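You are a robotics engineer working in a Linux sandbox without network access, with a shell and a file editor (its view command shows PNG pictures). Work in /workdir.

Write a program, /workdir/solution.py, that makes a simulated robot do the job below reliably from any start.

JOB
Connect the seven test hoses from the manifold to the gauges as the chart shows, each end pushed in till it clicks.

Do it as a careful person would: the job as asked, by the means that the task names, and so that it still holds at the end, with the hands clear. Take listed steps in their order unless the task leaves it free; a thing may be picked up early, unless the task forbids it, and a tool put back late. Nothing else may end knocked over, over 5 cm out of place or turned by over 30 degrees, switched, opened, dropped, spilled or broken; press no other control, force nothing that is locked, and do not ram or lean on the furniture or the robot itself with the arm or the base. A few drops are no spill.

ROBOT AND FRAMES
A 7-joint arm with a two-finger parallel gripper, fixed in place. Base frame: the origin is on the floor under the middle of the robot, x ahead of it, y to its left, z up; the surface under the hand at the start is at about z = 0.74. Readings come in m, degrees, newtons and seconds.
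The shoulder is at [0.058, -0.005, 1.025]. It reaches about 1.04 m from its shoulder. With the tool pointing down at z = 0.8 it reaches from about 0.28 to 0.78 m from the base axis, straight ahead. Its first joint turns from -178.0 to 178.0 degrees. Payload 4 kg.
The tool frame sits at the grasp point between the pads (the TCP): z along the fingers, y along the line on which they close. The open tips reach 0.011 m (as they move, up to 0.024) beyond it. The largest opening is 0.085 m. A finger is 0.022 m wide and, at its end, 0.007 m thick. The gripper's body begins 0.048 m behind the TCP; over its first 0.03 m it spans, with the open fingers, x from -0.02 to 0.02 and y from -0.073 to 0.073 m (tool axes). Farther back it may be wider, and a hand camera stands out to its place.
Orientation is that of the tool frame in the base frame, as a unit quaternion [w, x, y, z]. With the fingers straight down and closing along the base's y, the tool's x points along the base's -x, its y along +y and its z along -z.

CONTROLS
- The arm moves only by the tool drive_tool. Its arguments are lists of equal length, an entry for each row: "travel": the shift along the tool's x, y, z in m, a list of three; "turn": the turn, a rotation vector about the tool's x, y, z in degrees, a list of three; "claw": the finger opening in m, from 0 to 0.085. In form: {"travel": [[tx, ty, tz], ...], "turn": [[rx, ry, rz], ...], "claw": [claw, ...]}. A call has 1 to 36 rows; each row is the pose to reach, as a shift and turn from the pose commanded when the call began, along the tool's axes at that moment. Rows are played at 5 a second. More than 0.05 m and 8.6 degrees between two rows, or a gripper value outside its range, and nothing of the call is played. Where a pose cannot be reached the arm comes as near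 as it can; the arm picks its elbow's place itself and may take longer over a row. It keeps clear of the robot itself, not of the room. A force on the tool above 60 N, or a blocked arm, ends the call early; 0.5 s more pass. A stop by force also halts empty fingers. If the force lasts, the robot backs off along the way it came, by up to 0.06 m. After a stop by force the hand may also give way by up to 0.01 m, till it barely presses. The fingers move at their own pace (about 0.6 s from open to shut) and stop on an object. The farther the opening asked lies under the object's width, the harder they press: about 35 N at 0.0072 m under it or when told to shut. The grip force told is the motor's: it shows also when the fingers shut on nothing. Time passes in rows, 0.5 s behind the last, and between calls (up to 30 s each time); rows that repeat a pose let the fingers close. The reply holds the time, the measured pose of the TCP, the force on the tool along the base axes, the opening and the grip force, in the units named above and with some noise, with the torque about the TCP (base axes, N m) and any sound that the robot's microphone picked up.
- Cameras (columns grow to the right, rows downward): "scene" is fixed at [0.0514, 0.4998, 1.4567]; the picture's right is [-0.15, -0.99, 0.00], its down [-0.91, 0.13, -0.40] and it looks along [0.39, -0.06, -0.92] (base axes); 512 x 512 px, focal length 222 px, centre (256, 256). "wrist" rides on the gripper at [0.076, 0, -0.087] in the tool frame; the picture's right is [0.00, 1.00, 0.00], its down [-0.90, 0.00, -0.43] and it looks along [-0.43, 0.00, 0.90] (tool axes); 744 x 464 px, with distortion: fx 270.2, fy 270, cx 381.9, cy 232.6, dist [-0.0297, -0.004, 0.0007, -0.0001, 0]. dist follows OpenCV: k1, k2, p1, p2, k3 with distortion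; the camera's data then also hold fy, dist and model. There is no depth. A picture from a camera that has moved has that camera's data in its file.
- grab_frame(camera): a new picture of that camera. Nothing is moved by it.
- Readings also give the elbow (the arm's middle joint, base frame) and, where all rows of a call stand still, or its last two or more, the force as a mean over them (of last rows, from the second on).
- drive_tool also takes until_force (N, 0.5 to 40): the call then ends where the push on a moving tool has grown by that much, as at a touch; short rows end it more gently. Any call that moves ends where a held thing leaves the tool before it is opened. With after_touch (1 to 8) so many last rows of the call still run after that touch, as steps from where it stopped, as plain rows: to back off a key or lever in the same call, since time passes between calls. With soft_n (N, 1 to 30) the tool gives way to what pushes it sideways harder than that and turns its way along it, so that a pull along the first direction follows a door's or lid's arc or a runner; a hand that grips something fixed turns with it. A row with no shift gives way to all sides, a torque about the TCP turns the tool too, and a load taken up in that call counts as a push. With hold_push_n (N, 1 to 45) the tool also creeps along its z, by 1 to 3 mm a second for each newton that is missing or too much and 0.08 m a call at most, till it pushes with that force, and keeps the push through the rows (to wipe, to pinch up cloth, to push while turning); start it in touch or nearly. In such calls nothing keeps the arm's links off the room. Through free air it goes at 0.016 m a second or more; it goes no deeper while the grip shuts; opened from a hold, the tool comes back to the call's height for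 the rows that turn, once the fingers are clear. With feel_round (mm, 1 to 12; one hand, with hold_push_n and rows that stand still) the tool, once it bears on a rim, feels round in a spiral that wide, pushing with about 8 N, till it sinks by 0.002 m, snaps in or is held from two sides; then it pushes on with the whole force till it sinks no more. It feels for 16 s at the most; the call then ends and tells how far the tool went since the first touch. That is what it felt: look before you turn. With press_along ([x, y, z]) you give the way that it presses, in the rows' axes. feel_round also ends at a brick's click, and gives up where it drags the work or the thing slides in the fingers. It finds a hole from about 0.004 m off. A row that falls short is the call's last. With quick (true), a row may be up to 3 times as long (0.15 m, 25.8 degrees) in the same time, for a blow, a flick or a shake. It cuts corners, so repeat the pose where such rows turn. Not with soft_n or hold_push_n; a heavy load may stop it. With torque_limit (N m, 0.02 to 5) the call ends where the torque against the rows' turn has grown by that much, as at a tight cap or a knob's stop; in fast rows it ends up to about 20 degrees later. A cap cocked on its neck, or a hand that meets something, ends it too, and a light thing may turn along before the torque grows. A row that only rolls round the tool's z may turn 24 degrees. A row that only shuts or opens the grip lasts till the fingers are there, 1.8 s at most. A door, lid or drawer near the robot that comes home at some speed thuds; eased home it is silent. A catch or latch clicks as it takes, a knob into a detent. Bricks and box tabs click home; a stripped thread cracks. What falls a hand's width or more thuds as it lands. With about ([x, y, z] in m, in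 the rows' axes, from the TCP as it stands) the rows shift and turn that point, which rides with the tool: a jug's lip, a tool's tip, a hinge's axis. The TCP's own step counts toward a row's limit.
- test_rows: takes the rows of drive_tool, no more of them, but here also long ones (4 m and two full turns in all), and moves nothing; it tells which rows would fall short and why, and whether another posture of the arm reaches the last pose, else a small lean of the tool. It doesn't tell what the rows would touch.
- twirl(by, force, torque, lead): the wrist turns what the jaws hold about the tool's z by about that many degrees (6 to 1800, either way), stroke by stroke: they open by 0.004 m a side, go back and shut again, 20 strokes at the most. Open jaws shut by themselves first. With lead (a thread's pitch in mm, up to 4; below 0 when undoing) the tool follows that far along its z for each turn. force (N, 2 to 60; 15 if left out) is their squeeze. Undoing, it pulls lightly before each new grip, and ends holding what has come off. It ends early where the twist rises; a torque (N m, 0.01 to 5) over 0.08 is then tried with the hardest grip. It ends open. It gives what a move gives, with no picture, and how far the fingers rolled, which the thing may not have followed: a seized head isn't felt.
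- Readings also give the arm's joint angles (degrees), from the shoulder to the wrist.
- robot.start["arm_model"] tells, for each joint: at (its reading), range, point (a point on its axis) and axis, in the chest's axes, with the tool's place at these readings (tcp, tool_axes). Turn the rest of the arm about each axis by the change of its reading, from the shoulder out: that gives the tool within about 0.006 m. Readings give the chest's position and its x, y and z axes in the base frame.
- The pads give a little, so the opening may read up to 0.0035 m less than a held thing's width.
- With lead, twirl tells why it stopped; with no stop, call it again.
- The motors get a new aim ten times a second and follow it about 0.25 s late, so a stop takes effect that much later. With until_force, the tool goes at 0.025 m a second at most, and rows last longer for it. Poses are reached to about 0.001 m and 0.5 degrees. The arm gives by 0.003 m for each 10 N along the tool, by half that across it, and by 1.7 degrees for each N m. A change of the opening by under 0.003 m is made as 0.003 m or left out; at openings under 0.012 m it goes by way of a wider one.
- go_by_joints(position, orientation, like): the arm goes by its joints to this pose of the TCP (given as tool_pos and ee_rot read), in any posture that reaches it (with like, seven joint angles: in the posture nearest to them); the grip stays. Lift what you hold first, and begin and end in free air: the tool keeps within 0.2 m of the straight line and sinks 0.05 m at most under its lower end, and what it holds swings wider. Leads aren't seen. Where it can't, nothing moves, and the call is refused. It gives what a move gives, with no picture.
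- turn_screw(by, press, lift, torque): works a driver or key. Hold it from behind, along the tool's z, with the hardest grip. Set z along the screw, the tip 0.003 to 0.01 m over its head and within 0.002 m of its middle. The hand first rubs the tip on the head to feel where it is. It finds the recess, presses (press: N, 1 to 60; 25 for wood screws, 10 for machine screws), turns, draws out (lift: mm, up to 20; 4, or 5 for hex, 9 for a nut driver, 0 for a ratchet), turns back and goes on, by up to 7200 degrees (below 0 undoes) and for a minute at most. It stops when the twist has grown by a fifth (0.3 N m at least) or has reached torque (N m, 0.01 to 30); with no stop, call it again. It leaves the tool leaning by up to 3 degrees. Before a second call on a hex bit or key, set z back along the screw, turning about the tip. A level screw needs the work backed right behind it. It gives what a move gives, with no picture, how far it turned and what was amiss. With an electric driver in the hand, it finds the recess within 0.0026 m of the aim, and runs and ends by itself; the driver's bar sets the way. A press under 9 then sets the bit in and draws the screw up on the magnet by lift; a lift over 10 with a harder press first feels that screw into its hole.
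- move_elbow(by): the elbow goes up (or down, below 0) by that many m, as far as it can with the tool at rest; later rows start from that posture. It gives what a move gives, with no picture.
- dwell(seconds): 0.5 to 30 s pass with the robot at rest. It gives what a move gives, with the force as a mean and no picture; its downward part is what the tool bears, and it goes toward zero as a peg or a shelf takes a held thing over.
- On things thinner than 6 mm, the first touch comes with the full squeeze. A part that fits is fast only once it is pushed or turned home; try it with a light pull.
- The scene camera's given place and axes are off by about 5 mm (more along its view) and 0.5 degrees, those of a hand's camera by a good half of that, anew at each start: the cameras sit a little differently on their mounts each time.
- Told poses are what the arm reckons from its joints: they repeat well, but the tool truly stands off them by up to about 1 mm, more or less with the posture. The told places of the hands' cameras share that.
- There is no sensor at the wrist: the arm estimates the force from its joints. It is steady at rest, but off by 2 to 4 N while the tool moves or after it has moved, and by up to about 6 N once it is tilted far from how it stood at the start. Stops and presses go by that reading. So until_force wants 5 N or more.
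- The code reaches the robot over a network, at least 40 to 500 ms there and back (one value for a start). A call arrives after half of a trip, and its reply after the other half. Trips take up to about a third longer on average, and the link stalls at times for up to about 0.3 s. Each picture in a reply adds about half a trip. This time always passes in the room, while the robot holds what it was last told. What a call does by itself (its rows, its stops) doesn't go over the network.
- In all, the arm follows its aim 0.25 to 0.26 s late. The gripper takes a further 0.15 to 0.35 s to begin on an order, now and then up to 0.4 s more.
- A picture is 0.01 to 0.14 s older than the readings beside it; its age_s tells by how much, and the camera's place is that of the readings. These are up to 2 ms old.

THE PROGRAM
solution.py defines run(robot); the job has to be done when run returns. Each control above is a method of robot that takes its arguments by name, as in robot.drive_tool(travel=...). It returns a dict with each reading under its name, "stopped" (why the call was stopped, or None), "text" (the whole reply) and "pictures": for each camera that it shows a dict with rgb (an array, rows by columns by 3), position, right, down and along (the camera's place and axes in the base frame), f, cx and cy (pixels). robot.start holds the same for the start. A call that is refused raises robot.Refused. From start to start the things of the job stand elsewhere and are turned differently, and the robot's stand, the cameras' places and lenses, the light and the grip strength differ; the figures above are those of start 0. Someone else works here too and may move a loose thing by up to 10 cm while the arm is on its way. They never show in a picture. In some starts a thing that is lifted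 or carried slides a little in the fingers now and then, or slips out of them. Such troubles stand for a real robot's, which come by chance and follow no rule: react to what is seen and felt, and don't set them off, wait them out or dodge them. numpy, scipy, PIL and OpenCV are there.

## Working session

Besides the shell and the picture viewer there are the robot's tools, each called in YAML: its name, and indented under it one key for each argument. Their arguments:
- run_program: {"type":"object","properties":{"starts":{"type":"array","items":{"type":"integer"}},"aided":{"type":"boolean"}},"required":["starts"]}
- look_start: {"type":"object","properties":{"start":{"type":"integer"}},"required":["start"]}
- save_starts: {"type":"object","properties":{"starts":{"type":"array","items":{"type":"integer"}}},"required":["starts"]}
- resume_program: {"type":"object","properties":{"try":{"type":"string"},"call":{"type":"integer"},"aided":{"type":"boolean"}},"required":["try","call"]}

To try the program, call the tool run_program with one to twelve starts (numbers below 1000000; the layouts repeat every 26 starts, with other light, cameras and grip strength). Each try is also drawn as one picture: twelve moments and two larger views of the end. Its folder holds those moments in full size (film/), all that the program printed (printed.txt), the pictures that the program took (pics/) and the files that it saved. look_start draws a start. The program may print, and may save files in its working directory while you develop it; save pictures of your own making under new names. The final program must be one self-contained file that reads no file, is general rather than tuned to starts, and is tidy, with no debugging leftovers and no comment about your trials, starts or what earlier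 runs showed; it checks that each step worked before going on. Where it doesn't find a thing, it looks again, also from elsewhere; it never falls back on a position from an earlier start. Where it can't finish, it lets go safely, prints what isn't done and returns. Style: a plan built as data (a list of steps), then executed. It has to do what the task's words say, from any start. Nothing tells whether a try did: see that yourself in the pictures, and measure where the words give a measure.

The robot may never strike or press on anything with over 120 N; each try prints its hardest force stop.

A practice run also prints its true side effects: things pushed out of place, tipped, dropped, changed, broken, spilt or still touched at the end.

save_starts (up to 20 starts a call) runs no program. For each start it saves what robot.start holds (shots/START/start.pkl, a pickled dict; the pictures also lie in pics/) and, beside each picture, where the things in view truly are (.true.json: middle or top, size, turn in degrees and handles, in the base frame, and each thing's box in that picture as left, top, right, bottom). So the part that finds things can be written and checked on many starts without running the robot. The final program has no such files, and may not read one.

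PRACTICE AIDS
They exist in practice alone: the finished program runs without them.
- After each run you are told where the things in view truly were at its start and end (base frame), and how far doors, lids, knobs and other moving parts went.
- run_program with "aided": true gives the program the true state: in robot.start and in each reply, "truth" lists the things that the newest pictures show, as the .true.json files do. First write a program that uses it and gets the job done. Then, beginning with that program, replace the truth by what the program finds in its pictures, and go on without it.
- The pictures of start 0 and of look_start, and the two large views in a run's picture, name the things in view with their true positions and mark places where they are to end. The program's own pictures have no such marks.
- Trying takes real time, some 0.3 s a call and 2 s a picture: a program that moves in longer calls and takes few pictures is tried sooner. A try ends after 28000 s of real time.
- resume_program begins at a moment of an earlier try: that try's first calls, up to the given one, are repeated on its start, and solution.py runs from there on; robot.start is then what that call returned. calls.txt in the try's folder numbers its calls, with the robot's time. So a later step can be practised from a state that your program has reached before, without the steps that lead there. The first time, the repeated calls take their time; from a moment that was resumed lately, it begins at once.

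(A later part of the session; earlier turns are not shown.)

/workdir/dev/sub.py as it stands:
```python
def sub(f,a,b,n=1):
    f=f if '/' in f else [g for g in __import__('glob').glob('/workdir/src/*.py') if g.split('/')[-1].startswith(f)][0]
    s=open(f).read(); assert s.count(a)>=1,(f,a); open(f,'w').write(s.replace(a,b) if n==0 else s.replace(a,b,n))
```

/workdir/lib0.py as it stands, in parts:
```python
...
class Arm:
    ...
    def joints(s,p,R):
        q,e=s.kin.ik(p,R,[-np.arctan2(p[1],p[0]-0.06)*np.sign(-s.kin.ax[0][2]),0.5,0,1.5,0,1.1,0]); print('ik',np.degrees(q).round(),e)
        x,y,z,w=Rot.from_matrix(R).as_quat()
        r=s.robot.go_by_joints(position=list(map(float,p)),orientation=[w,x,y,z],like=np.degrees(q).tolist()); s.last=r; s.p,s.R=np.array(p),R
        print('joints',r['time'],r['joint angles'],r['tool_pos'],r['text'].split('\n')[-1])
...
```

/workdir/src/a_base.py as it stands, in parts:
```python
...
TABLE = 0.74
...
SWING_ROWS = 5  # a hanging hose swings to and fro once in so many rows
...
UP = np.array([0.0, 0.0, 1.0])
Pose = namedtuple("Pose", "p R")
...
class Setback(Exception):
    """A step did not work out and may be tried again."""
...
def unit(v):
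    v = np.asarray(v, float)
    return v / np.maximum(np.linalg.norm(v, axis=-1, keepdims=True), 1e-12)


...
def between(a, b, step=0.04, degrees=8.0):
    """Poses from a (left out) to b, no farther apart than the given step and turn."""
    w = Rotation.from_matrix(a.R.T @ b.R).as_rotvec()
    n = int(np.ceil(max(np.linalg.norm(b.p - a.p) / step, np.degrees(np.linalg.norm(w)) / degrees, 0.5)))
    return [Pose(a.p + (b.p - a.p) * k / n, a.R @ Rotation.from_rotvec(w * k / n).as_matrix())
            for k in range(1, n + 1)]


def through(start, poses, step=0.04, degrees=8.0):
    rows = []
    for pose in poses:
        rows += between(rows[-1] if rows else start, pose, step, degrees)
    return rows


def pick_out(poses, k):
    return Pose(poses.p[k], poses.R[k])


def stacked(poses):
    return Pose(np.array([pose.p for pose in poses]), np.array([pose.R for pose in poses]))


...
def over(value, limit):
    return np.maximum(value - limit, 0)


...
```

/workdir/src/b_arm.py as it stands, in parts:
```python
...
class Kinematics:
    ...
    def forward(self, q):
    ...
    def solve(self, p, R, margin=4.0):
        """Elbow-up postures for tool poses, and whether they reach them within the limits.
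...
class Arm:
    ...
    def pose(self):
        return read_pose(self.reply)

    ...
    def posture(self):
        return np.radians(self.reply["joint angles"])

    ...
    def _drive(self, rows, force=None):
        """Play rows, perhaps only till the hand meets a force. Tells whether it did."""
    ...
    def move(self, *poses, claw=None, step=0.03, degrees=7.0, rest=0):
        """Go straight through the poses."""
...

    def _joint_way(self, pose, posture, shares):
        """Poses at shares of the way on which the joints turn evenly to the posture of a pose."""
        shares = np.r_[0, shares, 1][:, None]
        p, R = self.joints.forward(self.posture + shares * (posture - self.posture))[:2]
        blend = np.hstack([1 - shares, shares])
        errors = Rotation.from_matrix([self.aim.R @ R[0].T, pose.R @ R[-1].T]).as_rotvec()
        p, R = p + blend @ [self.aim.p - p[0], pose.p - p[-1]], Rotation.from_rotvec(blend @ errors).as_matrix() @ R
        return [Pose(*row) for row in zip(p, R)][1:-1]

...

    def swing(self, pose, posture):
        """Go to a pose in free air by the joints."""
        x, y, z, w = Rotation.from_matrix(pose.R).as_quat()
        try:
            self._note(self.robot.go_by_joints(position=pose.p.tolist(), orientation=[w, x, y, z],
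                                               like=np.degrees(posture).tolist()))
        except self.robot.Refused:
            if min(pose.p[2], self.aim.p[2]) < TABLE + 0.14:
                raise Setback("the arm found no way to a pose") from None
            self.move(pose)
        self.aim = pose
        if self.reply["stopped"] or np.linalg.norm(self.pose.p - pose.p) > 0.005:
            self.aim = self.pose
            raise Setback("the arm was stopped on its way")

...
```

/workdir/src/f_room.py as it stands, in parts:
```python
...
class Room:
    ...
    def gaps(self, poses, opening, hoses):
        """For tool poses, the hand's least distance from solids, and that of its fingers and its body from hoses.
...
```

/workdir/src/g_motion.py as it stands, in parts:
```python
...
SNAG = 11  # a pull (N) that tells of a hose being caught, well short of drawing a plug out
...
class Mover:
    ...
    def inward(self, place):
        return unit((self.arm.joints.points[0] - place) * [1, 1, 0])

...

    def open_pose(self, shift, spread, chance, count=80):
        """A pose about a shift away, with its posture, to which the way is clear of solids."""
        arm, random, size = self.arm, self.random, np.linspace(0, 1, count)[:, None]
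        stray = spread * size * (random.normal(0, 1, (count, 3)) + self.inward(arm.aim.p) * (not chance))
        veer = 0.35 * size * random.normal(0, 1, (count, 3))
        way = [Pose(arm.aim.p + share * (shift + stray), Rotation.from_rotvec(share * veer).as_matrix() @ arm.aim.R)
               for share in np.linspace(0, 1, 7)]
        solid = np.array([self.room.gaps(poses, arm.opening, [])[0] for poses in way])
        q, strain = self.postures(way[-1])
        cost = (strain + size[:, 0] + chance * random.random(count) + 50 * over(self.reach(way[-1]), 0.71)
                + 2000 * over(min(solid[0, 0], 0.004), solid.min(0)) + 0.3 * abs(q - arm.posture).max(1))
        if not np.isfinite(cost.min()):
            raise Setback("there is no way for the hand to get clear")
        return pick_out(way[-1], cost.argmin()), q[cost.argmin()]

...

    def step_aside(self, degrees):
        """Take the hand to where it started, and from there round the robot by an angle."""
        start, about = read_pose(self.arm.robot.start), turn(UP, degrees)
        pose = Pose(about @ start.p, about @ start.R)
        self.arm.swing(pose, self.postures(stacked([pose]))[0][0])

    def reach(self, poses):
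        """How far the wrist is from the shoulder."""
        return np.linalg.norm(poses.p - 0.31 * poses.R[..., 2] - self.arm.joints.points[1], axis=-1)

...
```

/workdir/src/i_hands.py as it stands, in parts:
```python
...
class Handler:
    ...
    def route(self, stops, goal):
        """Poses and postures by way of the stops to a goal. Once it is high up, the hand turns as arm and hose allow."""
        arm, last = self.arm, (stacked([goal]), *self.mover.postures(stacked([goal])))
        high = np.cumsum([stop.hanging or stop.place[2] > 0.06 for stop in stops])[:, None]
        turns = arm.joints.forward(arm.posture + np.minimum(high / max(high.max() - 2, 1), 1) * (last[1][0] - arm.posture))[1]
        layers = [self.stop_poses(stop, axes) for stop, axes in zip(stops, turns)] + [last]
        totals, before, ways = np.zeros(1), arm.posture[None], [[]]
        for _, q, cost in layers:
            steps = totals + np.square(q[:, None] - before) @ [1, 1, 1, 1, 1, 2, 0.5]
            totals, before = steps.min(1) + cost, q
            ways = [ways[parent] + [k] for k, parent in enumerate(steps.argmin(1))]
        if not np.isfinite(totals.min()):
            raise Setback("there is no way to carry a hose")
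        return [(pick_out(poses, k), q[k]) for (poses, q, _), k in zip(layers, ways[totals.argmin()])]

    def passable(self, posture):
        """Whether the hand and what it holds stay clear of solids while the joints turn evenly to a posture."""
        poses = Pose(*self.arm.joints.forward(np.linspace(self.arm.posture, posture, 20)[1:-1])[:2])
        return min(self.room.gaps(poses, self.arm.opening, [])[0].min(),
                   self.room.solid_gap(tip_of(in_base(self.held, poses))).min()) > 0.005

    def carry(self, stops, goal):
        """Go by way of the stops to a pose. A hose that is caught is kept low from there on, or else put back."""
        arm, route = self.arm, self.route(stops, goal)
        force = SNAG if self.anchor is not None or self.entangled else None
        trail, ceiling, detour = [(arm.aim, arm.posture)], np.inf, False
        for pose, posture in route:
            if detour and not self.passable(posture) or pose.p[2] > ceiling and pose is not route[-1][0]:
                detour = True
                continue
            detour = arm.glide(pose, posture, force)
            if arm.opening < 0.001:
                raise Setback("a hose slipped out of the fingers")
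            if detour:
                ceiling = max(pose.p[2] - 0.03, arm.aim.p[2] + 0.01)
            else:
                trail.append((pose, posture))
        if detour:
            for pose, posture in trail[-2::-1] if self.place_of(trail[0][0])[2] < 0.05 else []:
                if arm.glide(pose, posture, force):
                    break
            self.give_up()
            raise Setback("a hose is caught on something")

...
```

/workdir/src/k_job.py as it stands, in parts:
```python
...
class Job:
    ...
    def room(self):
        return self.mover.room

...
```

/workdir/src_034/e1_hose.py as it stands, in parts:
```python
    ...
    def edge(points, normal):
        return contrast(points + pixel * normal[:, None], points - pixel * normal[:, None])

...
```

```bash
cd /workdir && cat src/h_finder.py src/e2_grasp.py; cat dev/watches.py; cat mk.sh
```

```text
# ---------------------------------------------------------------- looking for things

SURE = 2.15


def trimmed(hose):
    """A hose less the plugs that are in doubt."""
    return hose._replace(plugs=[plug for plug in hose.plugs if plug.score > 0.5])


def end_rating(hose):
    """How sure the free plug of a hose that is seated at one end is: about 1.2 for a true one."""
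    return sum(plug.score + 0.4 * hose.seen[-22:].mean() + 0.25 * hose.seen.mean() for plug in hose.plugs)


class Finder:
    """Keeps the room up to date by looking at it."""

    def __init__(self, mover):
        self.arm, self.mover = mover.arm, mover

    @property
    def room(self):
        return self.mover.room

    @property
    def bench(self):
        return self.room.bench

    def find_bench(self):
        """Find the ports, and from them how the hand camera sits on its mount."""
        arm, mover = self.arm, self.mover
        if self.room:
            mover.step_aside(mover.random.uniform(-70, 20))
        mover.room = Room(spot_gauge_box(arm.look("scene"))[0])
        overview = mover.view(self.bench.world([0, 0.08, 0.38]), self.bench.ports, self.bench.ey)
        bench, score = match_ports(overview, self.bench) if overview else (None, 0)
        if score < 0.25:
            raise Setback("the ports are not where the gauge box seemed to be")
        mover.room = Room(bench)
        spots = (((-0.1, 0.05, 0.24), (-0.7, 0.7)), ((0, 0.11, 0.22), (0, 1)), ((0.1, 0.05, 0.24), (0.7, 0.7)),
                 ((0, -0.05, 0.26), (0, 1)))
        pictures = [mover.view(bench.world(spot), bench.ports, bench.axes[:, :2] @ facing) for spot, facing in spots]
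        bench, arm.mount = calibrate([overview, *filter(None, pictures)], bench)
        mover.room = Room(bench)
        table = lattice(bench.world([0, 0.05, 0]), bench.ex, bench.ey, 0.4, 0.1, 0.005)
        uv = overview.project(table[abs(bench.local(table)[..., 0]) > 0.2])
        grey = np.median(sample(overview.rgb, uv[overview.shows(uv)]), 0)
        arm.balance = arm.balance * grey.mean() / grey

    def survey(self, colours):
        """Look over both sides of the bench for these loose hoses, and farther out while one is in doubt."""
        bench, found = self.bench, {}
        near = ((0.3, -0.13), (0.18, -0.04), (0.32, 0.04), (0.18, 0.11), (0.3, 0.19))
        far = ((0.42, 0.02), (0.44, 0.17), (0.36, 0.29), (0.22, 0.26))
        for side, spots in ((-1, near[::-1]), (1, near), (1, far), (-1, far)):
            wanted = [colour for colour in colours if spots is not far or rating(found.get(colour)) < SURE]
            pictures = []
            for x, y in spots if wanted else []:
                strip = lattice(bench.world([side * (x + 0.26) / 2, y, 0]), bench.ex, bench.ey, 0.16, 0.08, 0.04)
                pictures += self.mover.views([bench.world([side * x, y, 0.27])], strip.reshape(-1, 3), bench.ey)
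            for colour in wanted:
                hose = find_hose(pictures, colour, bench)
                if rating(hose) > rating(found.get(colour)) and (rating(hose) > 1.9 or hose.plugs[0].score > 0.62):
                    found[colour] = hose
        self.room.hoses.update({colour: trimmed(hose) for colour, hose in found.items()})
        return found

    def refresh(self, pictures, spared):
        """Trace the arches that the pictures show, and find again the loose hoses that are no longer where they were."""
        for colour, hose in list(self.room.hoses.items()):
            ends = [self.room.ferrule(port) for port in self.room.anchors(colour)]
            if len(ends) == 2:
                points, seen = trace_hose(pictures, colour, ends[0], UP, 0.22, ends[1])
                sure = ndimage.uniform_filter1d(seen, 5) > 0.53
                if sure.mean() > 0.15:
                    self.room.hoses[colour] = guessed(points if sure.mean() > 0.6 else np.vstack([points[sure], arch(*ends).points]))
            elif colour != spared and not ends:
                seen = np.sum([picture.shows(picture.project(hose.points)) for picture in pictures], 0) > 1
                match = hose_match(pictures, colour, hose.points, unit(np.gradient(hose.points, axis=0)))
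                if seen.sum() > 15 and (match[seen] < 0.2).mean() > 0.35:
                    hose = find_hose(pictures, colour, self.bench)
                    if rating(hose) > SURE:
                        self.room.hoses[colour] = trimmed(hose)

    def look_around(self, middle, region, facing, height, radius, count):
        """Pictures of a region from spots on a ring above its middle."""
        angles = np.arctan2(facing[1], facing[0]) + np.pi / 2 + np.arange(count) * 2 * np.pi / count
        return self.mover.views([*(at_height(middle, height) + radius * heading(angles))], region, facing)

    def locate_loose(self, colour):
        """Find a loose hose where it was last known, else anywhere. Gives the pictures that show it."""
        room, bench = self.room, self.bench
        for height, sure, ceiling in ((0.2, SURE, 0.012), (0.3, SURE, 0.08), (None, None, None), (0.22, 1.75, 0.08)):
            hose = room.hoses.get(colour)
            if height is None:
                self.survey([colour])
            elif hose:
                tips = [tip_of(plug) for plug in hose.plugs]
                middle = np.mean([*tips, hose.points.mean(0)], 0)
                facing = unit(sum(plug.way for plug in hose.plugs) + 0.7 * bench.ey)
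                region = np.vstack([hose.points[::8], *tips * 3])
                if not tips:
                    height, region = height + 0.05, np.vstack([region + 0.06 * heading(k * np.pi / 2) for k in range(4)])
                pictures = self.look_around(middle, region, facing, height, 0.4 * height, 2 if height < 0.27 else 3)
                hose = find_hose(pictures, colour, bench, ceiling)
                if rating(hose) > 1.75:
                    room.hoses[colour] = trimmed(hose)
                if rating(hose) > sure:
                    self.refresh(pictures, colour)
                    return pictures
        raise Setback(f"the {colour} hose was not found")

    def free_ends(self, pictures, colour, port):
        """The ways in which a hose may run from its seated end: as traced from there, and from each plug in sight."""
        hose = follow_hose(pictures, colour, self.room.seated_plug(port), 0.13)
        hoses = [hose._replace(plugs=hose.plugs[1:])]
        for plug in find_plugs(pictures, colour, self.bench)[:2]:
            if 0.03 < np.linalg.norm(plug.centre - self.bench.ports[port]) < 0.39:
                points, seen = trace_hose(pictures, colour, plug.centre - 0.025 * plug.way, -plug.way, 0.13, self.room.ferrule(port))
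                hoses.append(Hose(points[::-1], seen[::-1], [plug]))
        return [hose._replace(plugs=[plug for plug in hose.plugs if plug.score > 0.68 or not self.deceptive(plug.centre)])
                for hose in hoses]

    def deceptive(self, point):
        """Whether a plug at a point would be on the fixtures, in the air, or where the fingers have found none before."""
        return (self.bench.surface(point) > TABLE or point[2] > TABLE + 0.035
                or any(np.linalg.norm(point - miss) < 0.02 for miss in self.room.misses))

    def locate_free_end(self, colour, port):
        """Follow a hose from its seated end to its other plug. Gives the pictures that show it."""
        bench, room, top = self.bench, self.room, self.bench.ports[port]
        end = room.hoses[colour].points[-1]
        away = unit((end - top) * [1, 1, 0])
        side = np.cross(UP, away)
        region = np.array([end + along * away + beside * side for along in (-0.08, 0, 0.08) for beside in (-0.07, 0.07)]
                          + [top, top + 0.12 * UP, (top + end) / 2 + 0.1 * UP])
        pictures = self.mover.views([at_height(end, 0.26) - 0.03 * away + 0.09 * k * side for k in (-1, 1)], region, bench.ey)
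        for attempt in range(4):
            hoses = self.free_ends(pictures, colour, port)
            hose = max(hoses, key=end_rating)
            if end_rating(hose) > 0.87 and hose.plugs[0].score > 0.6 - 0.03 * attempt:
                break
            rooted = hoses[0].seen[:25].mean() > 0.35
            hose = hoses[0]._replace(plugs=[])
            if attempt == 3 and not rooted:
                raise Setback(f"the free end of the {colour} hose was not found")
            if attempt < 3:
                middle = hose.points[-3] if rooted else top + 0.14 * heading(attempt * 2.1 + bench.yaw)
                region = lattice(middle, bench.ex, bench.ey, 0.08, 0.08, 0.08).reshape(-1, 3)
                height = 0.22 + 0.04 * attempt if rooted else 0.36
                pictures = pictures[-4:] + self.look_around(middle, region, heading(bench.yaw + attempt), height, 0.09, 2)
        room.hoses[colour] = hose
        self.refresh(pictures, colour)
        return pictures

    def find_pulled_plugs(self):
        """After plugs were heard to come out, find the ports that have lost them."""
        bench, room = self.bench, self.room
        if not self.arm.pops:
            return
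        spots = [bench.world([x, y, 0.33]) for x, y in ((-0.13, -0.06), (0, -0.1), (0.13, -0.06), (0.17, 0.12), (-0.17, 0.12))]
        pictures = self.mover.views(spots, bench.ports, bench.ey)
        holes = {port: sum(spot_port(picture, bench.ports[port], 0.003) is not None for picture in pictures)
                 for port in room.seated}
        for port in sorted(holes, key=holes.get, reverse=True)[:self.arm.pops]:
            if holes[port] > 1:
                room.unseat(port)
        self.arm.pops = 0

    def doubtful_plugs(self):
        """The ports whose plugs, seen from the side, stand out or do not show."""
        bench, room = self.bench, self.room
        plugs = [(colour, room.seated_plug(port)) for port, colour in room.seated.items()]
        region = np.array([plug.centre for _, plug in plugs])
        spots = bench.world([[side * x, y, 0.19] for side in (-1, 1)
                             for x, y in ((0.08, -0.15), (0.19, -0.11), (0.26, 0.01))[::side]])
        pictures = [self.mover.view(spot, region, spot - region.mean(0), -0.6) for spot in spots]
        rises, scores = plug_rises([*filter(None, pictures)], plugs)
        return [port for port, rise, score in zip(room.seated, rises, scores) if rise > 0.0018 or score < 0.2]

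    def locate(self, colour):
        ports = self.room.anchors(colour)
        return self.locate_free_end(colour, ports[0]) if ports else self.locate_loose(colour)


# ---------------------------------------------------------------- grasps

Grasp = namedtuple("Grasp", "tilt roll depth claw flip")
READY = 0.03
FINGERTIP = 0.0244
PAD = np.array([-0.006, 0, 0.021])
SQUARE = Grasp(np.radians(56), 0, 0, 0.028, 1)


def grasp_pose(plug, grasp):
    """The tool pose that takes a plug by its hexagon, leaning back over the hose. Either may be arrays.

    The depth tells how far the gripping point of the pads lies past the plug's axis.
    """
    tilt, roll, depth, _, flip = (np.asarray(value, float)[..., None] for value in grasp)
    side, up = across(plug.way)
    normal = np.cos(roll) * up + np.sin(roll) * side
    axes = frame(np.sin(tilt) * plug.way - np.cos(tilt) * normal, flip * (np.cos(tilt) * plug.way + np.sin(tilt) * normal))
    return Pose(plug.centre - depth * normal - axes @ PAD, axes)


def settled(plug):
    """A plug that seems to lie flat on the table, laid exactly so."""
    if abs(plug.way[2]) > 0.1 or plug.centre[2] > TABLE + 0.0105:
        return plug
    return Plug(at_height(plug.centre, 0.0075), unit(plug.way * [1, 1, 0]), plug.score)


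def in_tool(plug, tool):
    return Plug(tool.R.T @ (plug.centre - tool.p), tool.R.T @ plug.way, plug.score)


def in_base(held, tool):
    return Plug(tool.p + (tool.R @ held.centre[..., None])[..., 0], (tool.R @ held.way[..., None])[..., 0], held.score)


def tip_of(plug):
    return plug.centre + 0.025 * plug.way


def holding(held, tip, way, lean):
    """The tool pose that puts a held plug's tip at a place, pointing one way, with the hand on the side of lean."""
    axes = frame(way, lean) @ frame(held.way, -UP).T
    return Pose(tip - axes @ tip_of(held), axes)


def pushing_grip():
    """A plug in the tool frame when the fingers are shut on its ferrule, their corners behind the hexagon."""
    way = np.array([np.sin(np.radians(40)), 0, np.cos(np.radians(40))])
    return Plug(np.array([0.011, 0, FINGERTIP]) + 0.012 * way, way, 1.0)


watch('find_hose'); watch('calibrate',say=lambda r,*a:str(r[1]*1000)); watch('follow_hose'); watch('free_ends',Finder,lambda r,s,P,c,p:' || '.join('%.2f sn%.2f %s'%(end_rating(h),h.seen.mean(),' '.join(PL(q) for q in h.plugs)) for h in r))
watch('fit_held',say=lambda r,*a:HH(r)+' from '+HH(a[1])+' '+TH(a[0].tool)+' M'+LL(in_base(r,a[0].tool).centre))
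def TH(P=None):
    j=JOB[0]; P=P or j.arm.pose
    T=[t for t in (j.arm.robot.truth or []) if t['name']==f'{j.hand.colour} hose plug' and np.linalg.norm(t['centre']-P.p)<0.05]
    return ' '.join('T%s tilt %s tool%s'%(LL(np.array(t['centre'])),t.get('tilt'),(P.R.T@(t['centre']-P.p)*1000).round(1)) for t in T)
watch('survey',Finder,lambda r,*a:''.join('\n     %s %s'%(c,HO(h)) for c,h in r.items()))
watch('locate',Finder,lambda r,s,c:'%s %d pics %s %s'%(c,len(r),HO(s.room.hoses[c]),TT(c,r=9)),keep=True)
watch('plug_grasp',Handler,lambda r,*a:GG(r),keep=True); watch('hose_grasp',Handler,lambda r,*a:GG(r)+' along %s'%r.along)
watch('pick',Handler,lambda r,s,*a,**k:'o %.4f curl %.1f '%(s.arm.opening,s.curl)+HH(s.held)+' '+TH(),keep=True)
watch('resting_place',Handler,lambda r,s,*a:PL(r))
watch('holds_well',Plugger,lambda r,s,*a:str(r),keep=True); watch('find_pulled_plugs',Finder,lambda r,s:str(s.room.seated))
watch('lay_down',Handler,keep=True); watch('rise',Mover); watch('insert',Plugger,keep=True); watch('give_up',Handler,lambda *a:''); watch('refresh',Finder)
watch('first_port',Plugger,lambda r,s,*a:PORTS[r[0]]+' lean '+AZ(r[1])+' land '+LB(r[2]),keep=True); watch('lean_toward',Plugger,lambda r,s,p,*a:PORTS[p]+' lean '+AZ(r),keep=True)
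watch('press_again',Plugger,lambda r,s,p,*a:PORTS[p]+' '+TT(s.room.seated[p],s.bench.ports[p],0.03),keep=True,before=lambda s,p,*a:PORTS[p]+' '+TT(s.room.seated[p],s.bench.ports[p],0.03))
watch('plug_rises',say=lambda r,P,pl:'%d pics '%len(P)+' '.join('%.1f/%.2f'%(a*1000,b) for a,b in zip(*r))); watch('doubtful_plugs',Finder,lambda r,s:str([PORTS[p] for p in s.room.seated])+str([PORTS[p] for p in r]),keep=True)
watch('glide',Arm); _gl=Arm.glide
def _gl2(s,p,*a):
    r=_gl(s,p,*a)
    if r: log('<',CALLS[0],'SNAG on the way to',LL(p.p))
    return r
Arm.glide=_gl2
watch('port_shift',Plugger,lambda r,s,p,k,l:'%.1f %.1f n%d'%(r@l*1000,r@np.cross(UP,l)*1000,len(s.squints)))
watch('enter',Plugger,lambda r,s,p,l:'depth %.1f '%(s.depth(p)*1000)+HH(s.held)+' '+TH(),keep=True); watch('sweep',Plugger,lambda *a:'')
watch('push',Plugger,lambda r,s,p,*a,**k:'%s depth %.1f '%(r,s.depth(p)*1000)+TT(s.colour))
watch('carry',Handler,before=lambda s,stops,*a:' '.join(LB(t.place)+'h'*t.hanging for t in stops)); watch('connections',Job,lambda r,s:str({c:s.room.hindering(c) for c in CHART if s.room.hindering(c)})+' '+' '.join(t.title.split()[-2] for t in r[1:-3:3]))
watch('seat',Plugger,keep=True); watch('leave',Plugger,keep=True); watch('recover',Job,lambda *a:'',keep=True)
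_perform=Job.perform
def _perform2(self,step):
    rec('state',at='step',args=[step.title],state=state(self)); dump()
    log('=====',CALLS[0],'t=%.0f'%self.arm.robot.time,step.title)
    ok=_perform(self,step); STEP[0]+=1
    if not ok: log('===== FAILED',step.title)
    return ok
Job.perform=_perform2
_init=Job.__init__
def _init2(self,robot):
    _init(self,robot); JOB[0]=self
Job.__init__=_init2
def print(*a): log('PRINT',*a)
def revive(robot,name,call,at=None):
    import glob,builtins
    d=f'/workdir/runs/{name}'
    L=_pk.load(open(d+'/log.pkl','rb')); s=[e for e in L if e['kind']=='state' and e['call']==call and at in(None,e['at'])][0]
    st,sight=[e for e in L if e['kind']=='origin'][0]['data']
    c=Counted(robot); c.start=st
    j=Job.__new__(Job); mv=Arm.move; lk=Arm.look
    Arm.move=lambda *a,**k:None
    def fake_look(self,*a):
        p=Picture(st['pictures']['wrist']); p.tool=read_pose(st); p.hide_fingers(READY); return p
    Arm.look=fake_look; j.__init__(c); Arm.move=mv; Arm.look=lk
    restore(j,s['state']); CALLS[0]=call; STEP[0]=s['state']['step']; c.time=s['state']['reply']['time']
    LOG.append(dict(kind='origin',call=call,data=(st,None)))
    return j,s
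def guarded(f):
    import builtins
    try: f()
    except Exception:
        log(_tb.format_exc()); builtins.print('EXC',_tb.format_exc().splitlines()[-1])
    finally:
        j=JOB[0]
        if j and j.mover.room: rec('state',at='end',args=[],state=state(j)); builtins.print('seated',len(j.mover.room.seated),'t',j.arm.robot.time,'calls',CALLS[0])
        dump()
def origin(robot):
    st={k:v for k,v in robot.start.items() if k!='truth'}; st['pictures']={'wrist':st['pictures']['wrist']}
    LOG.append(dict(kind='origin',call=0,data=(st,None)))
#!/bin/bash
cd /workdir; if [ -z "$1" ]; then cat src/*.py > solution.py; else (cat src/*.py dev/hooks.py dev/watches.py; echo "$2"; cat dev/$1.py) > solution.py; fi; python3 -m py_compile solution.py
```

```bash
cd /workdir && cp -r src src_036 && cat dev/sub.py && cat dev/hooks.py | head -120 && cat dev/full.py && cat dev/common.py && cat dev/t_ins.py | head -40
```

```text
def sub(f,a,b,n=1):
    f=f if '/' in f else [g for g in __import__('glob').glob('/workdir/src/*.py') if g.split('/')[-1].startswith(f)][0]
    s=open(f).read(); assert s.count(a)>=1,(f,a); open(f,'w').write(s.replace(a,b) if n==0 else s.replace(a,b,n))


# ---- development hooks (not part of the final program)
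import pickle as _pk, time as _tm, traceback as _tb
np.set_printoptions(suppress=True,linewidth=170,precision=4)
LOG=[]; _TXT=open('log.txt','w'); CALLS=[0]; JOB=[None]; STEP=[0]
def log(*a):
    _TXT.write(' '.join(str(x) for x in a)+'\n'); _TXT.flush()
def plain(x):
    if isinstance(x,Picture): return ('pic',getattr(x,'index',None))
    if isinstance(x,Bench): return ('bench',x.origin[0],x.origin[1],x.yaw)
    if isinstance(x,(tuple,list)): return [plain(y) for y in x]
    if isinstance(x,dict): return {k:plain(v) for k,v in x.items()}
    if isinstance(x,np.ndarray): return x.copy()
    return x if x is None or isinstance(x,(int,float,str,set,np.generic)) else str(type(x))
def rec(kind,**k):
    LOG.append(dict(kind=kind,call=CALLS[0],**plain(k)))
def dump(): _pk.dump(LOG,open('log.pkl','wb'))
class Counted:
    def __init__(s,r): s._r=r; s.start=r.start; s.Refused=r.Refused; s.truth=None; s.time=0
    def __getattr__(s,n):
        f=getattr(s._r,n)
        def g(**k):
            CALLS[0]+=1
            try: r=f(**k)
            except s._r.Refused as e:
                log('!'+str(CALLS[0]),n,'REFUSED',str(e)[:300],LL(np.array(k.get('position',[0,0,0]))),np.round(k.get('like',[]))); raise
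            if r.get('truth'): s.truth=r['truth']
            if 'joint angles' in r:
                s.time=r['time']
                extra=[l for l in r['text'].splitlines() if l.startswith('heard') or 'reach' in l or 'short' in l]
                like=('like',[int(a) for a in k['like']]) if 'like' in k and np.abs(np.array(k['like'])-r['joint angles']).max()>12 else ''
                odd=(r['stopped'] and 'until_force' not in k) or extra
                log(('!' if odd else '')+str(CALLS[0]),n[:5],r['time'],len(k.get('travel',[])),'q',[int(a) for a in r['joint angles']],LL(np.array(r['tool_pos'])),'F',r.get('mean force',r['wrist_force']),'o',r['opening'],r['grip_force'],r['stopped'] or '',extra or '',like)
                LOG.append(dict(kind='move',call=CALLS[0],n=n,time=r['time'],q=r['joint angles'],pose=tuple(read_pose(r)),F=r.get('mean force',r['wrist_force']),o=r['opening'],truth=[(t['name'],t['centre'],t.get('tilt')) for t in r.get('truth') or [] if 'hose' in t['name']]))
            return r
        return g
def LB(p): return '(%.0f %.0f %.0f)'%tuple(np.array(p)*1000)
def LL(p):
    j=JOB[0]
    return '(%.1f %.1f %.1f)'%tuple(j.mover.room.bench.local(p)*1000) if j and j.mover.room else str(p)
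def PL(pl):
    b=JOB[0].mover.room.bench; w=pl.way@b.axes
    return '%s az%.0f el%.0f s%.2f'%(LL(pl.centre),np.degrees(np.arctan2(w[1],w[0])),np.degrees(np.arcsin(w[2])),pl.score)
def HH(h): return '%s pitch %.1f yaw %.1f %.2f'%((h.centre*1000).round(1),np.degrees(np.arctan2(h.way[0],h.way[2])),np.degrees(h.way[1]),h.score)
def TT(colour,near=None,r=0.08):
    j=JOB[0]; near=j.arm.pose.p if near is None else near
    T=[t for t in (j.arm.robot.truth or []) if t['name']==f'{colour} hose plug']
    return ' '.join('T%s tilt %s'%(LL(np.array(t['centre'])),t.get('tilt')) for t in T if np.linalg.norm(t['centre']-near)<r)
_look=Arm.look
def _look2(self,camera='wrist'):
    p=_look(self,camera); p.index=CALLS[0]
    rec('pic',index=p.index,camera=camera,tool=p.tool,opening=self.opening,mount=self.mount.copy(),balance=self.balance.copy(),truth=getattr(self.robot,'truth',None),pose=self.pose)
    log(CALLS[0],'PIC',camera)
    return p
Arm.look=_look2
def state(j):
    a=j.arm; room=j.mover.room
    return dict(step=STEP[0],mount=a.mount,balance=a.balance,eyes=np.array(a.eyes),eye=a.eye,aim=a.aim,claw=a.claw,clicks=a.clicks,
      reply={k:v for k,v in a.reply.items() if k not in('pictures','truth')},bench=room and room.bench,hoses=room and room.hoses,seated=room and room.seated,colour=j.hand.colour,held=j.hand.held,along=j.hand.along,curl=j.hand.curl,far_end=j.hand.far_end,entangled=j.hand.entangled,bends=room and room.bends,squints=list(j.hand.squints),pops=a.pops,
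      extra={k:v for k,v in vars(j).items() if isinstance(v,(int,float,list,dict,set,str))})
def un_hose(h): return Hose(h[0],h[1],[Plug(*p) for p in h[2]])
def restore(j,s):
    a=j.arm; a.mount,a.balance,a.eyes,a.eye,a.aim,a.claw,a.clicks=s['mount'],s['balance'],list(s['eyes']),Pose(*s['eye']),Pose(*s['aim']),s['claw'],s['clicks']
    a.reply=s['reply']; room=j.mover.room=Room(Bench(*s['bench'][1:]))
    room.hoses={c:un_hose(h) for c,h in s['hoses'].items()}; room.seated=dict(s['seated'])
    j.hand.along=s.get('along'); j.hand.entangled=s.get('entangled',False); j.hand.curl=s.get('curl',0); j.hand.far_end=s['far_end'] if 'far_end' in s else s.get('far_part') and s['far_part'][0][0]; room.bends=dict(s.get('bends') or {p:np.zeros(3) for p in room.seated}); j.hand.squints=list(s.get('squints',[0.0])); a.pops=s.get('pops',0); j.hand.colour=s['colour']; j.hand.held=s['held'] and Plug(*s['held']); vars(j).update(s['extra'])
def watch(name,owner=None,say=None,keep=False,before=None):
    f=getattr(owner,name) if owner else globals()[name]
    def g(*a,**k):
        b=a[1:] if owner else a
        if keep: rec('state',at=name,args=b,state=state(JOB[0]))
        if before:
            try: log('>',CALLS[0],name,before(*a,**k))
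            except Exception as e: log('>',CALLS[0],name,'HOOKERROR',repr(e))
        t=_tm.process_time()
        try: r=f(*a,**k)
        except Setback as e:
            log('<',CALLS[0],name,'SETBACK',e); raise
        t=_tm.process_time()-t
        rec(name,args=b,kw=k,result=r,cpu=t)
        if say:
            try: log('<',CALLS[0],name,'%.1fs'%t,say(r,*a,**k))
            except Exception as e: log('<',CALLS[0],name,'HOOKERROR',repr(e))
        return r
    setattr(owner,name,g) if owner else globals().__setitem__(name,g)
def GG(c): return 'none' if c.handle is None else 'cost %.1f %s tilt %.0f roll %.0f depth %.1f claw %.0f flip %d'%(c.cost,PL(c.handle),np.degrees(c.grasp.tilt),np.degrees(c.grasp.roll),c.grasp.depth*1000,c.grasp.claw*1000,c.grasp.flip)
def HO(h): return 'none' if not h else 'r%.2f '%(rating(h) if h.seen is not None else 0)+' | '.join(PL(p) for p in h.plugs)
def AZ(v):
    w=v@JOB[0].mover.room.bench.axes; return '%.0f'%np.degrees(np.arctan2(w[1],w[0]))
class Enough(Exception): pass
_p3=Job.perform
def _perform3(self,step):
    if STEP[0]>=globals().get('LIMIT',99) or self.arm.robot.time>globals().get('TMAX',9999): raise Enough()
    ok=_p3(self,step)
    if not ok and globals().get('STOP',0): raise Enough()
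    return ok
Job.perform=_perform3
_run=run
def run(robot):
    origin(robot)
    def go():
        try: _run(Counted(robot))
        except Enough: pass
    guarded(go)
import glob, json, pickle, sys, time, os
for _f in sorted(glob.glob('/workdir/src/*.py')):
    exec(compile(open(_f).read(), _f, 'exec'))
def load(png):
    d=json.load(open(png[:-4]+'.json')); d['rgb']=cv2.imread(png)[...,::-1].copy()
    return Picture(d)
def pics(run,cam='wrist'): return [load(f) for f in sorted(glob.glob(f'/workdir/runs/{run}/pics/*_{cam}.png'))]
def save(name,img): cv2.imwrite(f'/workdir/v/{name}.png',np.clip(img,0,255).astype(np.uint8)[...,::-1] if img.ndim==3 else np.clip(img,0,255).astype(np.uint8))
def grid(ims,n):
    h=max(i.shape[0] for i in ims); w=max(i.shape[1] for i in ims)
    ims=[np.pad(i,((0,h-i.shape[0]),(0,w-i.shape[1]),(0,0))) for i in ims]
    ims+= [np.zeros_like(ims[0])]*(-len(ims)%n)
    return np.vstack([np.hstack(ims[i:i+n]) for i in range(0,len(ims),n)])
S14=(0,2,6,12,14,15,17,18,20,23,24,25)
def cal14(s):
    o,yaw,m=pickle.load(open('/workdir/cal14.pkl','rb'))[s]
    P=pics(f'014_start{s}')[1:]
    for p in P: p.remount(m)
    return Bench(o[0],o[1],yaw),m,P
def truth(s):
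    T=[]
    for c in ('scene','wrist'):
        for t in json.load(open(f'/workdir/shots/{s%26}/pics/000_{c}.true.json'))['things']:
            if not any(t['name']==u['name'] and t['centre']==u['centre'] for u in T): T.append(t)
    return T
EYE=Pose(np.array([0.076,0,-0.087]),np.array([[0,-0.9026,-0.4305],[1,0,0],[0,-0.4305,0.9026]]))
def tool_of(p,eye=EYE):
    R=p.told.R@eye.R.T
    return Pose(p.told.p-R@eye.p,R)
def prep14(s):
    b,m,P=cal14(s)
    g=lattice(b.world([0,0.05,0.003]),b.ex,b.ey,0.42,0.1,0.004)
    im=sample(P[0].rgb,P[0].project(g)); grey=np.median(im[abs(b.local(g)[...,0])>0.2],0)
    for k,p in enumerate(P):
        p.rgb*=grey.mean()/grey
        p.tool=tool_of(p); p.hide_fingers(0.085 if k<8 else (0.03,0.017,0,0)[k-8])
    return b,m,P
def draw_plug(img,p,pl,col=(255,0,255),z=1):
    side=unit(np.cross(pl.way,pl.centre-p.position))
    prof=[(-25,4.4),(-13,4.4),(-13,6),(-9,6),(-8.2,8.4),(12.2,8.4),(13,3.5),(25,3.5)]
    pts=np.array([pl.centre+(s*pl.way+r*side)/1000 for s,r in prof+[(s,-r) for s,r in prof[::-1]]])
    cv2.polylines(img,[((p.project(pts)+0.5)*z*16-8).astype(np.int32)],True,col,1,cv2.LINE_AA,4)
np.set_printoptions(suppress=True,linewidth=170,precision=4)
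def tri(obs):
    A=np.zeros((3,3));b=np.zeros(3)
    for c,uv in obs:
        d=c.rays(np.array(uv,float))[0]; M=np.eye(3)-np.outer(d,d); A+=M; b+=M@c.position
    return np.linalg.solve(A,b)
COL=dict(red=(255,0,0),orange=(255,140,0),yellow=(255,255,0),green=(0,255,0),blue=(0,120,255),white=(255,0,255),black=(0,255,255))
class Run:
    def __init__(s,name):
        s.dir=sorted(glob.glob(f'/workdir/runs/{name}*'))[-1] if not os.path.isdir(f'/workdir/runs/{name}') else f'/workdir/runs/{name}'
        s.log=pickle.load(open(s.dir+'/log.pkl','rb')); s.meta={e['index']:e for e in s.log if e['kind']=='pic'}
        s.files=sorted(glob.glob(s.dir+'/pics/*.png'),key=lambda f:int(os.path.basename(f).split('_')[0])); s.cache={}
        s.files=[f for f in s.files if not os.path.basename(f).startswith('000')]
        s.file=dict(zip(sorted(s.meta),s.files[-len(s.meta):] if len(s.files)>=len(s.meta) else s.files))
    def pic(s,i):
        if isinstance(i,(tuple,list)): i=i[1]
        if i not in s.cache:
            e=s.meta[i]; p=load(s.file[i]); p.index=i
            if e['camera']=='wrist':
                p.tool=Pose(*e['tool']); p.rgb*=e['balance']; p.remount(e['mount']); p.hide_fingers(e['opening'])
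            if len(s.cache)>25: s.cache.clear()
            s.cache[i]=p
        return s.cache[i]
    def of(s,kind): return [e for e in s.log if e['kind']==kind]
def un_hose(h): return Hose(h[0],h[1],[Plug(*p) for p in h[2]])
def un_bench(b): return Bench(*b[1:])
def draw_hose(img,p,h,c,z=1):
    cv2.polylines(img,[((p.project(h.points)+0.5)*z*16-8).astype(np.int32)],False,COL[c],1,cv2.LINE_AA,4)
    for pl in h.plugs: draw_plug(img,p,pl,COL[c],z)
def u8(p): return np.ascontiguousarray(np.clip(p.rgb,0,255).astype(np.uint8))
import re,sys,glob
tot=0
for d in sorted(glob.glob('/workdir/runs/03[346]_start*')):
    cur=None
    for l in open(d+'/log.txt'):
        m=re.match(r'< (\d+) (first_port|lean_toward) \S+ (\w+) lean (\S+)',l)
        if m:
            if cur and (cur[1].count('F')>1 or 's' in cur[1] or '!' in cur[1]): print(d[-11:],cur[0],cur[1])
            cur=[f'{m[1]} {m[3]} {m[4]}','']; tot+=1
        elif cur:
            m=re.match(r'< (\d+) push \S+ (\w)\w+ depth (\S+)',l)
            if m: cur[1]+=f' {m[2]}{float(m[3]):.0f}'
            if re.match(r'< \d+ sweep',l): cur[1]+=' s'
            m=re.match(r'< (\d+) enter \S+ depth',l)
            if m: cur[1]+=' e@'+m[1]
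            m=re.match(r'< \d+ insert SETBACK (.*)',l)
            if m: cur[1]+=' !'+m[1][9:]
    if cur and (cur[1].count('F')>1 or 's' in cur[1] or '!' in cur[1]): print(d[-11:],cur[0],cur[1])
print(tot)
```

```bash
cd /workdir && cat > dev/ed37.py <<'EOF'
exec(open('dev/sub.py').read())
sub('b','''    @property
    def force(self):''','''    @property
    def easy_posture(self):
        """The posture that the arm would take by choice where it is, since its elbow drifts as it follows rows."""
        (q,), (reached,) = self.joints.solve(*stacked([self.aim]))
        q[6] += 2 * np.pi * np.round((self.posture[6] - q[6]) / (2 * np.pi))
        return q if reached and abs(q - self.posture).max() < np.radians(110) else self.posture

    @property
    def force(self):''')
s=open('src/b_arm.py').read()
a=s.index('    def _joint_way'); b=s.index('    def swing')
s=s[:a]+'''    def venture(self, rows, force):
        """Play rows, but turn back where the hand is held back by about a force. Tells whether it was."""
        start = self.aim
        held_back = self._drive(rows, force) or bool(force and np.linalg.norm(self.force) > 0.75 * force)
        if held_back:
            reached = np.argmin([np.linalg.norm(row.p - self.aim.p) + 0.1 * np.linalg.norm(row.R - self.aim.R) for row in rows])
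            with suppress(Shortfall):
                self.move(*rows[:reached][::-1], start, step=0.048, degrees=8.3)
        return held_back

    def _joint_way(self, pose, postures, shares):
        """Poses at shares of the way to a pose, on which the joints turn evenly from one posture to another."""
        shares = np.r_[0, shares, 1][:, None]
        blend = np.hstack([1 - shares, shares])
        p, R = self.joints.forward(blend @ postures)[:2]
        errors = Rotation.from_matrix([self.aim.R @ R[0].T, pose.R @ R[-1].T]).as_rotvec()
        p, R = p + blend @ [self.aim.p - p[0], pose.p - p[-1]], Rotation.from_rotvec(blend @ errors).as_matrix() @ R
        return [Pose(*row) for row in zip(p, R)][1:-1]

    def glide(self, pose, posture, force=None):
        """Venture to a pose as the joints would, so gently that a hanging hose is not set swinging."""
        postures = np.array([self.easy_posture, posture])
        steps = len(through(self.aim, self._joint_way(pose, postures, [0.25, 0.5, 0.75, 1]), 0.035, 6.5))
        if steps > 22:
            return (self.glide(*self._joint_way(pose, postures, [0.5]), postures.mean(0), force)
                    or self.glide(pose, posture, force))
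        speeds = np.convolve(np.ones(steps), np.convolve(*np.ones((2, 1 if force else SWING_ROWS))))
        way = self._joint_way(pose, postures, np.cumsum(speeds) / speeds.sum())
        try:
            return self.venture(through(self.aim, way, 0.048, 8.3), force)
        except Shortfall:
            self.swing(pose, posture)
            return False

'''+s[b:]
open('src/b_arm.py','w').write(s)

s=open('src/g_motion.py').read()
a=s.index('    def open_pose'); b=s.index('    def step_aside')
s=s[:a]+'''    def edge(self, shift, spread, chance, count=80):
        """Feel a way that is clear of solids to a pose about a shift away. Tells whether the hand got there."""
        arm, random, size = self.arm, self.random, np.linspace(0, 1, count)[:, None]
        stray = spread * size * (random.normal(0, 1, (count, 3)) + self.inward(arm.aim.p) * (not chance))
        veer = 0.35 * size * random.normal(0, 1, (count, 3))
        way = [Pose(arm.aim.p + share * (shift + stray), Rotation.from_rotvec(share * veer).as_matrix() @ arm.aim.R)
               for share in np.linspace(0, 1, 7)]
        solid = np.array([self.room.gaps(poses, arm.opening, [])[0] for poses in way])
        q, strain = self.postures(way[-1])
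        cost = (strain + size[:, 0] + chance * random.random(count) + 50 * over(self.reach(way[-1]), 0.71)
                + 2000 * over(min(solid[0, 0], 0.004), solid.min(0)) + 0.3 * abs(q - arm.posture).max(1))
        if not np.isfinite(cost.min()):
            raise Setback("there is no way for the hand to get clear")
        try:
            return not arm.venture(between(arm.aim, pick_out(way[-1], cost.argmin()), 0.035, 6.5), SNAG)
        except Shortfall:
            return False

    def rise(self, height):
        """Take the empty hand up to a height over the table. Where a hose has caught on it, it feels for another way."""
        arm = self.arm
        for _ in range(8):
            lift = TABLE + height - arm.aim.p[2]
            if lift < 0.01 or self.edge(lift * UP, 0.2 * lift, 0):
                return
            self.edge(-0.04 * unit(arm.aim.R[:, 2] * [1, 1, 0]), 0.05, 20)
        raise Setback("the hand is caught in a hose")

'''+s[b:]
open('src/g_motion.py','w').write(s)

sub('i','''        high = np.cumsum([stop.hanging or stop.place[2] > 0.06 for stop in stops])[:, None]
        turns = arm.joints.forward(arm.posture + np.minimum(high / max(high.max() - 2, 1), 1) * (last[1][0] - arm.posture))[1]
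''','''        high, first = np.cumsum([stop.hanging or stop.place[2] > 0.06 for stop in stops])[:, None], arm.easy_posture
        turns = arm.joints.forward(first + np.minimum(high / max(high.max() - 2, 1), 1) * (last[1][0] - first))[1]
''')
sub('i','np.zeros(1), arm.posture[None], [[]]','np.zeros(1), first[None], [[]]')
sub('i','np.linspace(self.arm.posture, posture, 20)','np.linspace(self.arm.easy_posture, posture, 20)')
sub('i','[(arm.aim, arm.posture)], np.inf','[(arm.aim, arm.easy_posture)], np.inf')
EOF
python3 dev/ed37.py && grep -n "open_pose\|glide" src/*.py dev/watches.py; cat dev/fake.py | head -80
```

```text
src/b_arm.py:179:    def glide(self, pose, posture, force=None):
src/b_arm.py:184:            return (self.glide(*self._joint_way(pose, postures, [0.5]), postures.mean(0), force)
src/b_arm.py:185:                    or self.glide(pose, posture, force))
src/i_hands.py:284:            detour = arm.glide(pose, posture, force)
src/i_hands.py:293:                if arm.glide(pose, posture, force):
dev/watches.py:17:watch('glide',Arm); _gl=Arm.glide
dev/watches.py:22:Arm.glide=_gl2
# offline planner test with a kinematic stand-in for the robot; usage: fake.py RUN
import os,sys; os.makedirs('/tmp/fake'+sys.argv[1],exist_ok=True); os.chdir('/tmp/fake'+sys.argv[1])
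exec(open('/workdir/dev/common.py').read())
for _f in ('hooks','watches'): exec(compile(open(f'/workdir/dev/{_f}.py').read(),_f,'exec'))
import builtins
name=sys.argv[1]; start=int(name.split('start')[1])
st=pickle.load(open(f'/workdir/shots/{start%26}/start.pkl','rb'))
class Fake:
    class Refused(Exception): pass
    def __init__(s):
        s.start=st; s.k=Kinematics(st); s.pose=read_pose(st); s.q=np.radians(st['joint angles']); s.o=0.085; s.t=0; s.heard=''; s.F=0
        pic=Picture(st['pictures']['wrist']); s.eye=Pose(s.pose.R.T@(pic.told.p-s.pose.p),s.pose.R.T@pic.told.R)
    def rep(s,short=False):
        x,y,z,w=Rotation.from_matrix(s.pose.R).as_quat(); h=s.heard; s.heard=''
        return {'time':round(s.t,1),'tool_pos':s.pose.p.tolist(),'ee_rot':[w,x,y,z],'joint angles':np.degrees(s.q).tolist(),'wrist_force':[0,0,0],'opening':s.o,'grip_force':5,'stopped':None,'text':h+('\nout of reach' if short else '')}
    def drive_tool(s,travel,turn,claw,**k):
        s.t+=0.2*len(travel)+0.9
        s.pose=Pose(s.pose.p+s.pose.R@travel[-1],s.pose.R@Rotation.from_rotvec(turn[-1],degrees=True).as_matrix())
        assert len(travel)<=36; T=np.vstack([[0,0,0],travel]); W=Rotation.from_rotvec(np.vstack([[0,0,0],turn]),degrees=True); assert np.linalg.norm(np.diff(T,axis=0),axis=1).max()<0.05 and np.degrees((W[:-1].inv()*W[1:]).magnitude()).max()<8.6
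        if 'until_force' in k: s.t+=max(0,np.linalg.norm(np.diff(T,axis=0),axis=1).sum()/0.025-0.2*len(travel))
        q,ok=s.k.solve(s.pose.p[None],s.pose.R[None],0); s.q=q[0]
        if claw[-1]>0: s.o=claw[-1]
        elif s.o>0.0177 or s.o>0.016: s.o=0.0093 if abs(s.o-0.022)<1e-6 else 0.003 if s.thin else 0.0176
        return s.rep(not ok[0])
    def go_by_joints(s,position,orientation,like):
        w,x,y,z=orientation; s.pose=Pose(np.array(position),Rotation.from_quat([x,y,z,w]).as_matrix())
        s.t+=abs(np.radians(like)-s.q).max()/np.radians(20)+1; s.q=np.radians(like); return s.rep()
    def dwell(s,seconds): s.t+=seconds; return s.rep()
    def grab_frame(s,camera):
        d=dict(st['pictures']['wrist']); R=s.pose.R@s.eye.R; s.t+=0.5
        d.update(position=s.pose.p+s.pose.R@s.eye.p,right=R[:,0],down=R[:,1],along=R[:,2]); return {'text':'','pictures':{'wrist':d}}
fake=Fake(); job=Job(Counted(fake)); R=Run(name)
job.mover.room=Room(un_bench(R.of('survey')[0]['bench'])) if 'bench' in R.of('survey')[0] else None
if job.room is None:
    s=[e for e in R.of('state') if e['state']['hoses']][0]['state']; job.mover.room=Room(un_bench(s['bench'])); job.room.hoses={c:un_hose(h) for c,h in s['hoses'].items()}
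else:
    job.room.hoses={c:un_hose(v[0][0]) for c,v in pickle.load(open('/workdir/v/survey.pkl','rb'))[name].items()}
def find_hose(pictures,colour,bench,*a):
    h=job.room.hoses[colour]
    if not h.plugs:
        w=unit((h.points[-1]-h.points[0])*[1,1,0]); c=h.points[-1]*[1,1,0]+0.7475*UP; pts=np.linspace(c-0.025*w,c-0.25*w,57)
        h=Hose(pts,np.ones(len(pts)),[Plug(c,w,0.8),Plug(pts[-1]-0.025*w,-w,0.8)])
    return Hose(h.points,np.ones(len(h.points)),h.plugs)
def follow_hose(pictures,colour,plug,ceiling):
    h=job.room.hoses[colour]; w=unit((h.points[-1]-h.points[0])*[1,1,0])
    return Hose(h.points,np.ones(len(h.points)),[plug]+(h.plugs or [Plug(h.points[-1]*[1,1,0]+0.748*UP+0.025*w,w,0.8)]))
find_plugs=lambda *a:[]
fit_plug=lambda pictures,colour,guess,*a:guess
fit_held=lambda pictures,guess,pivot:guess._replace(score=0.7)
spot_port=lambda *a:None
plug_rises=lambda P,pl:(np.array([0.003*(k%5==0) for k in range(len(pl))]),np.ones(len(pl))*(log('PICS',len(P)) or 1))
_refresh=Finder.refresh; Finder.refresh=lambda *a:None
_pick=Handler.pick
def pick(self,c,ch,P,wary): fake.thin=ch.along is not None; return _pick(self,c,ch,P,wary=wary)
Handler.pick=pick
_push=Plugger.push
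def push(self,port,lean,force,*a,**k):
    if force>15: self.arm.move(holding(self.held,self.bench.ports[port]-0.012*UP,-UP,lean)); return True
    return _push(self,port,lean,force,*a)
Plugger.push=push
if os.environ.get('FORCE'):
    _pg=Handler.plug_grasp; _done=set()
    def pg(self,c,ch):
        r=_pg(self,c,ch)
        if self.room.anchors(c) and c not in _done: _done.add(c); return r._replace(cost=np.inf)
        return r
    Handler.plug_grasp=pg
if os.environ.get('FAULT'):
    _r=np.random.default_rng(int(os.environ['FAULT'])); _dt=Fake.drive_tool
    def dt(s,travel,turn,claw,**k):
        if k.get('until_force',0) in (11,14) and _r.random()<0.12:
            n=max(1,len(travel)//2); r=_dt(s,travel[:n],turn[:n],claw[:n],**k); r['stopped']='as was asked'; return r
        if _r.random()<0.002: s.heard='heard: pop'
        return _dt(s,travel,turn,claw,**k)
    Fake.drive_tool=dt
    def push(self,port,lean,force,*a,**k):
        if force>15: self.arm.move(holding(self.held,self.bench.ports[port]-0.012*UP,-UP,lean)); return _r.random()<0.5
        return _push(self,port,lean,force,*a)
    Plugger.push=push
    spot_port=lambda pic,port,reach:np.zeros(2) if reach==0.003 else None
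```

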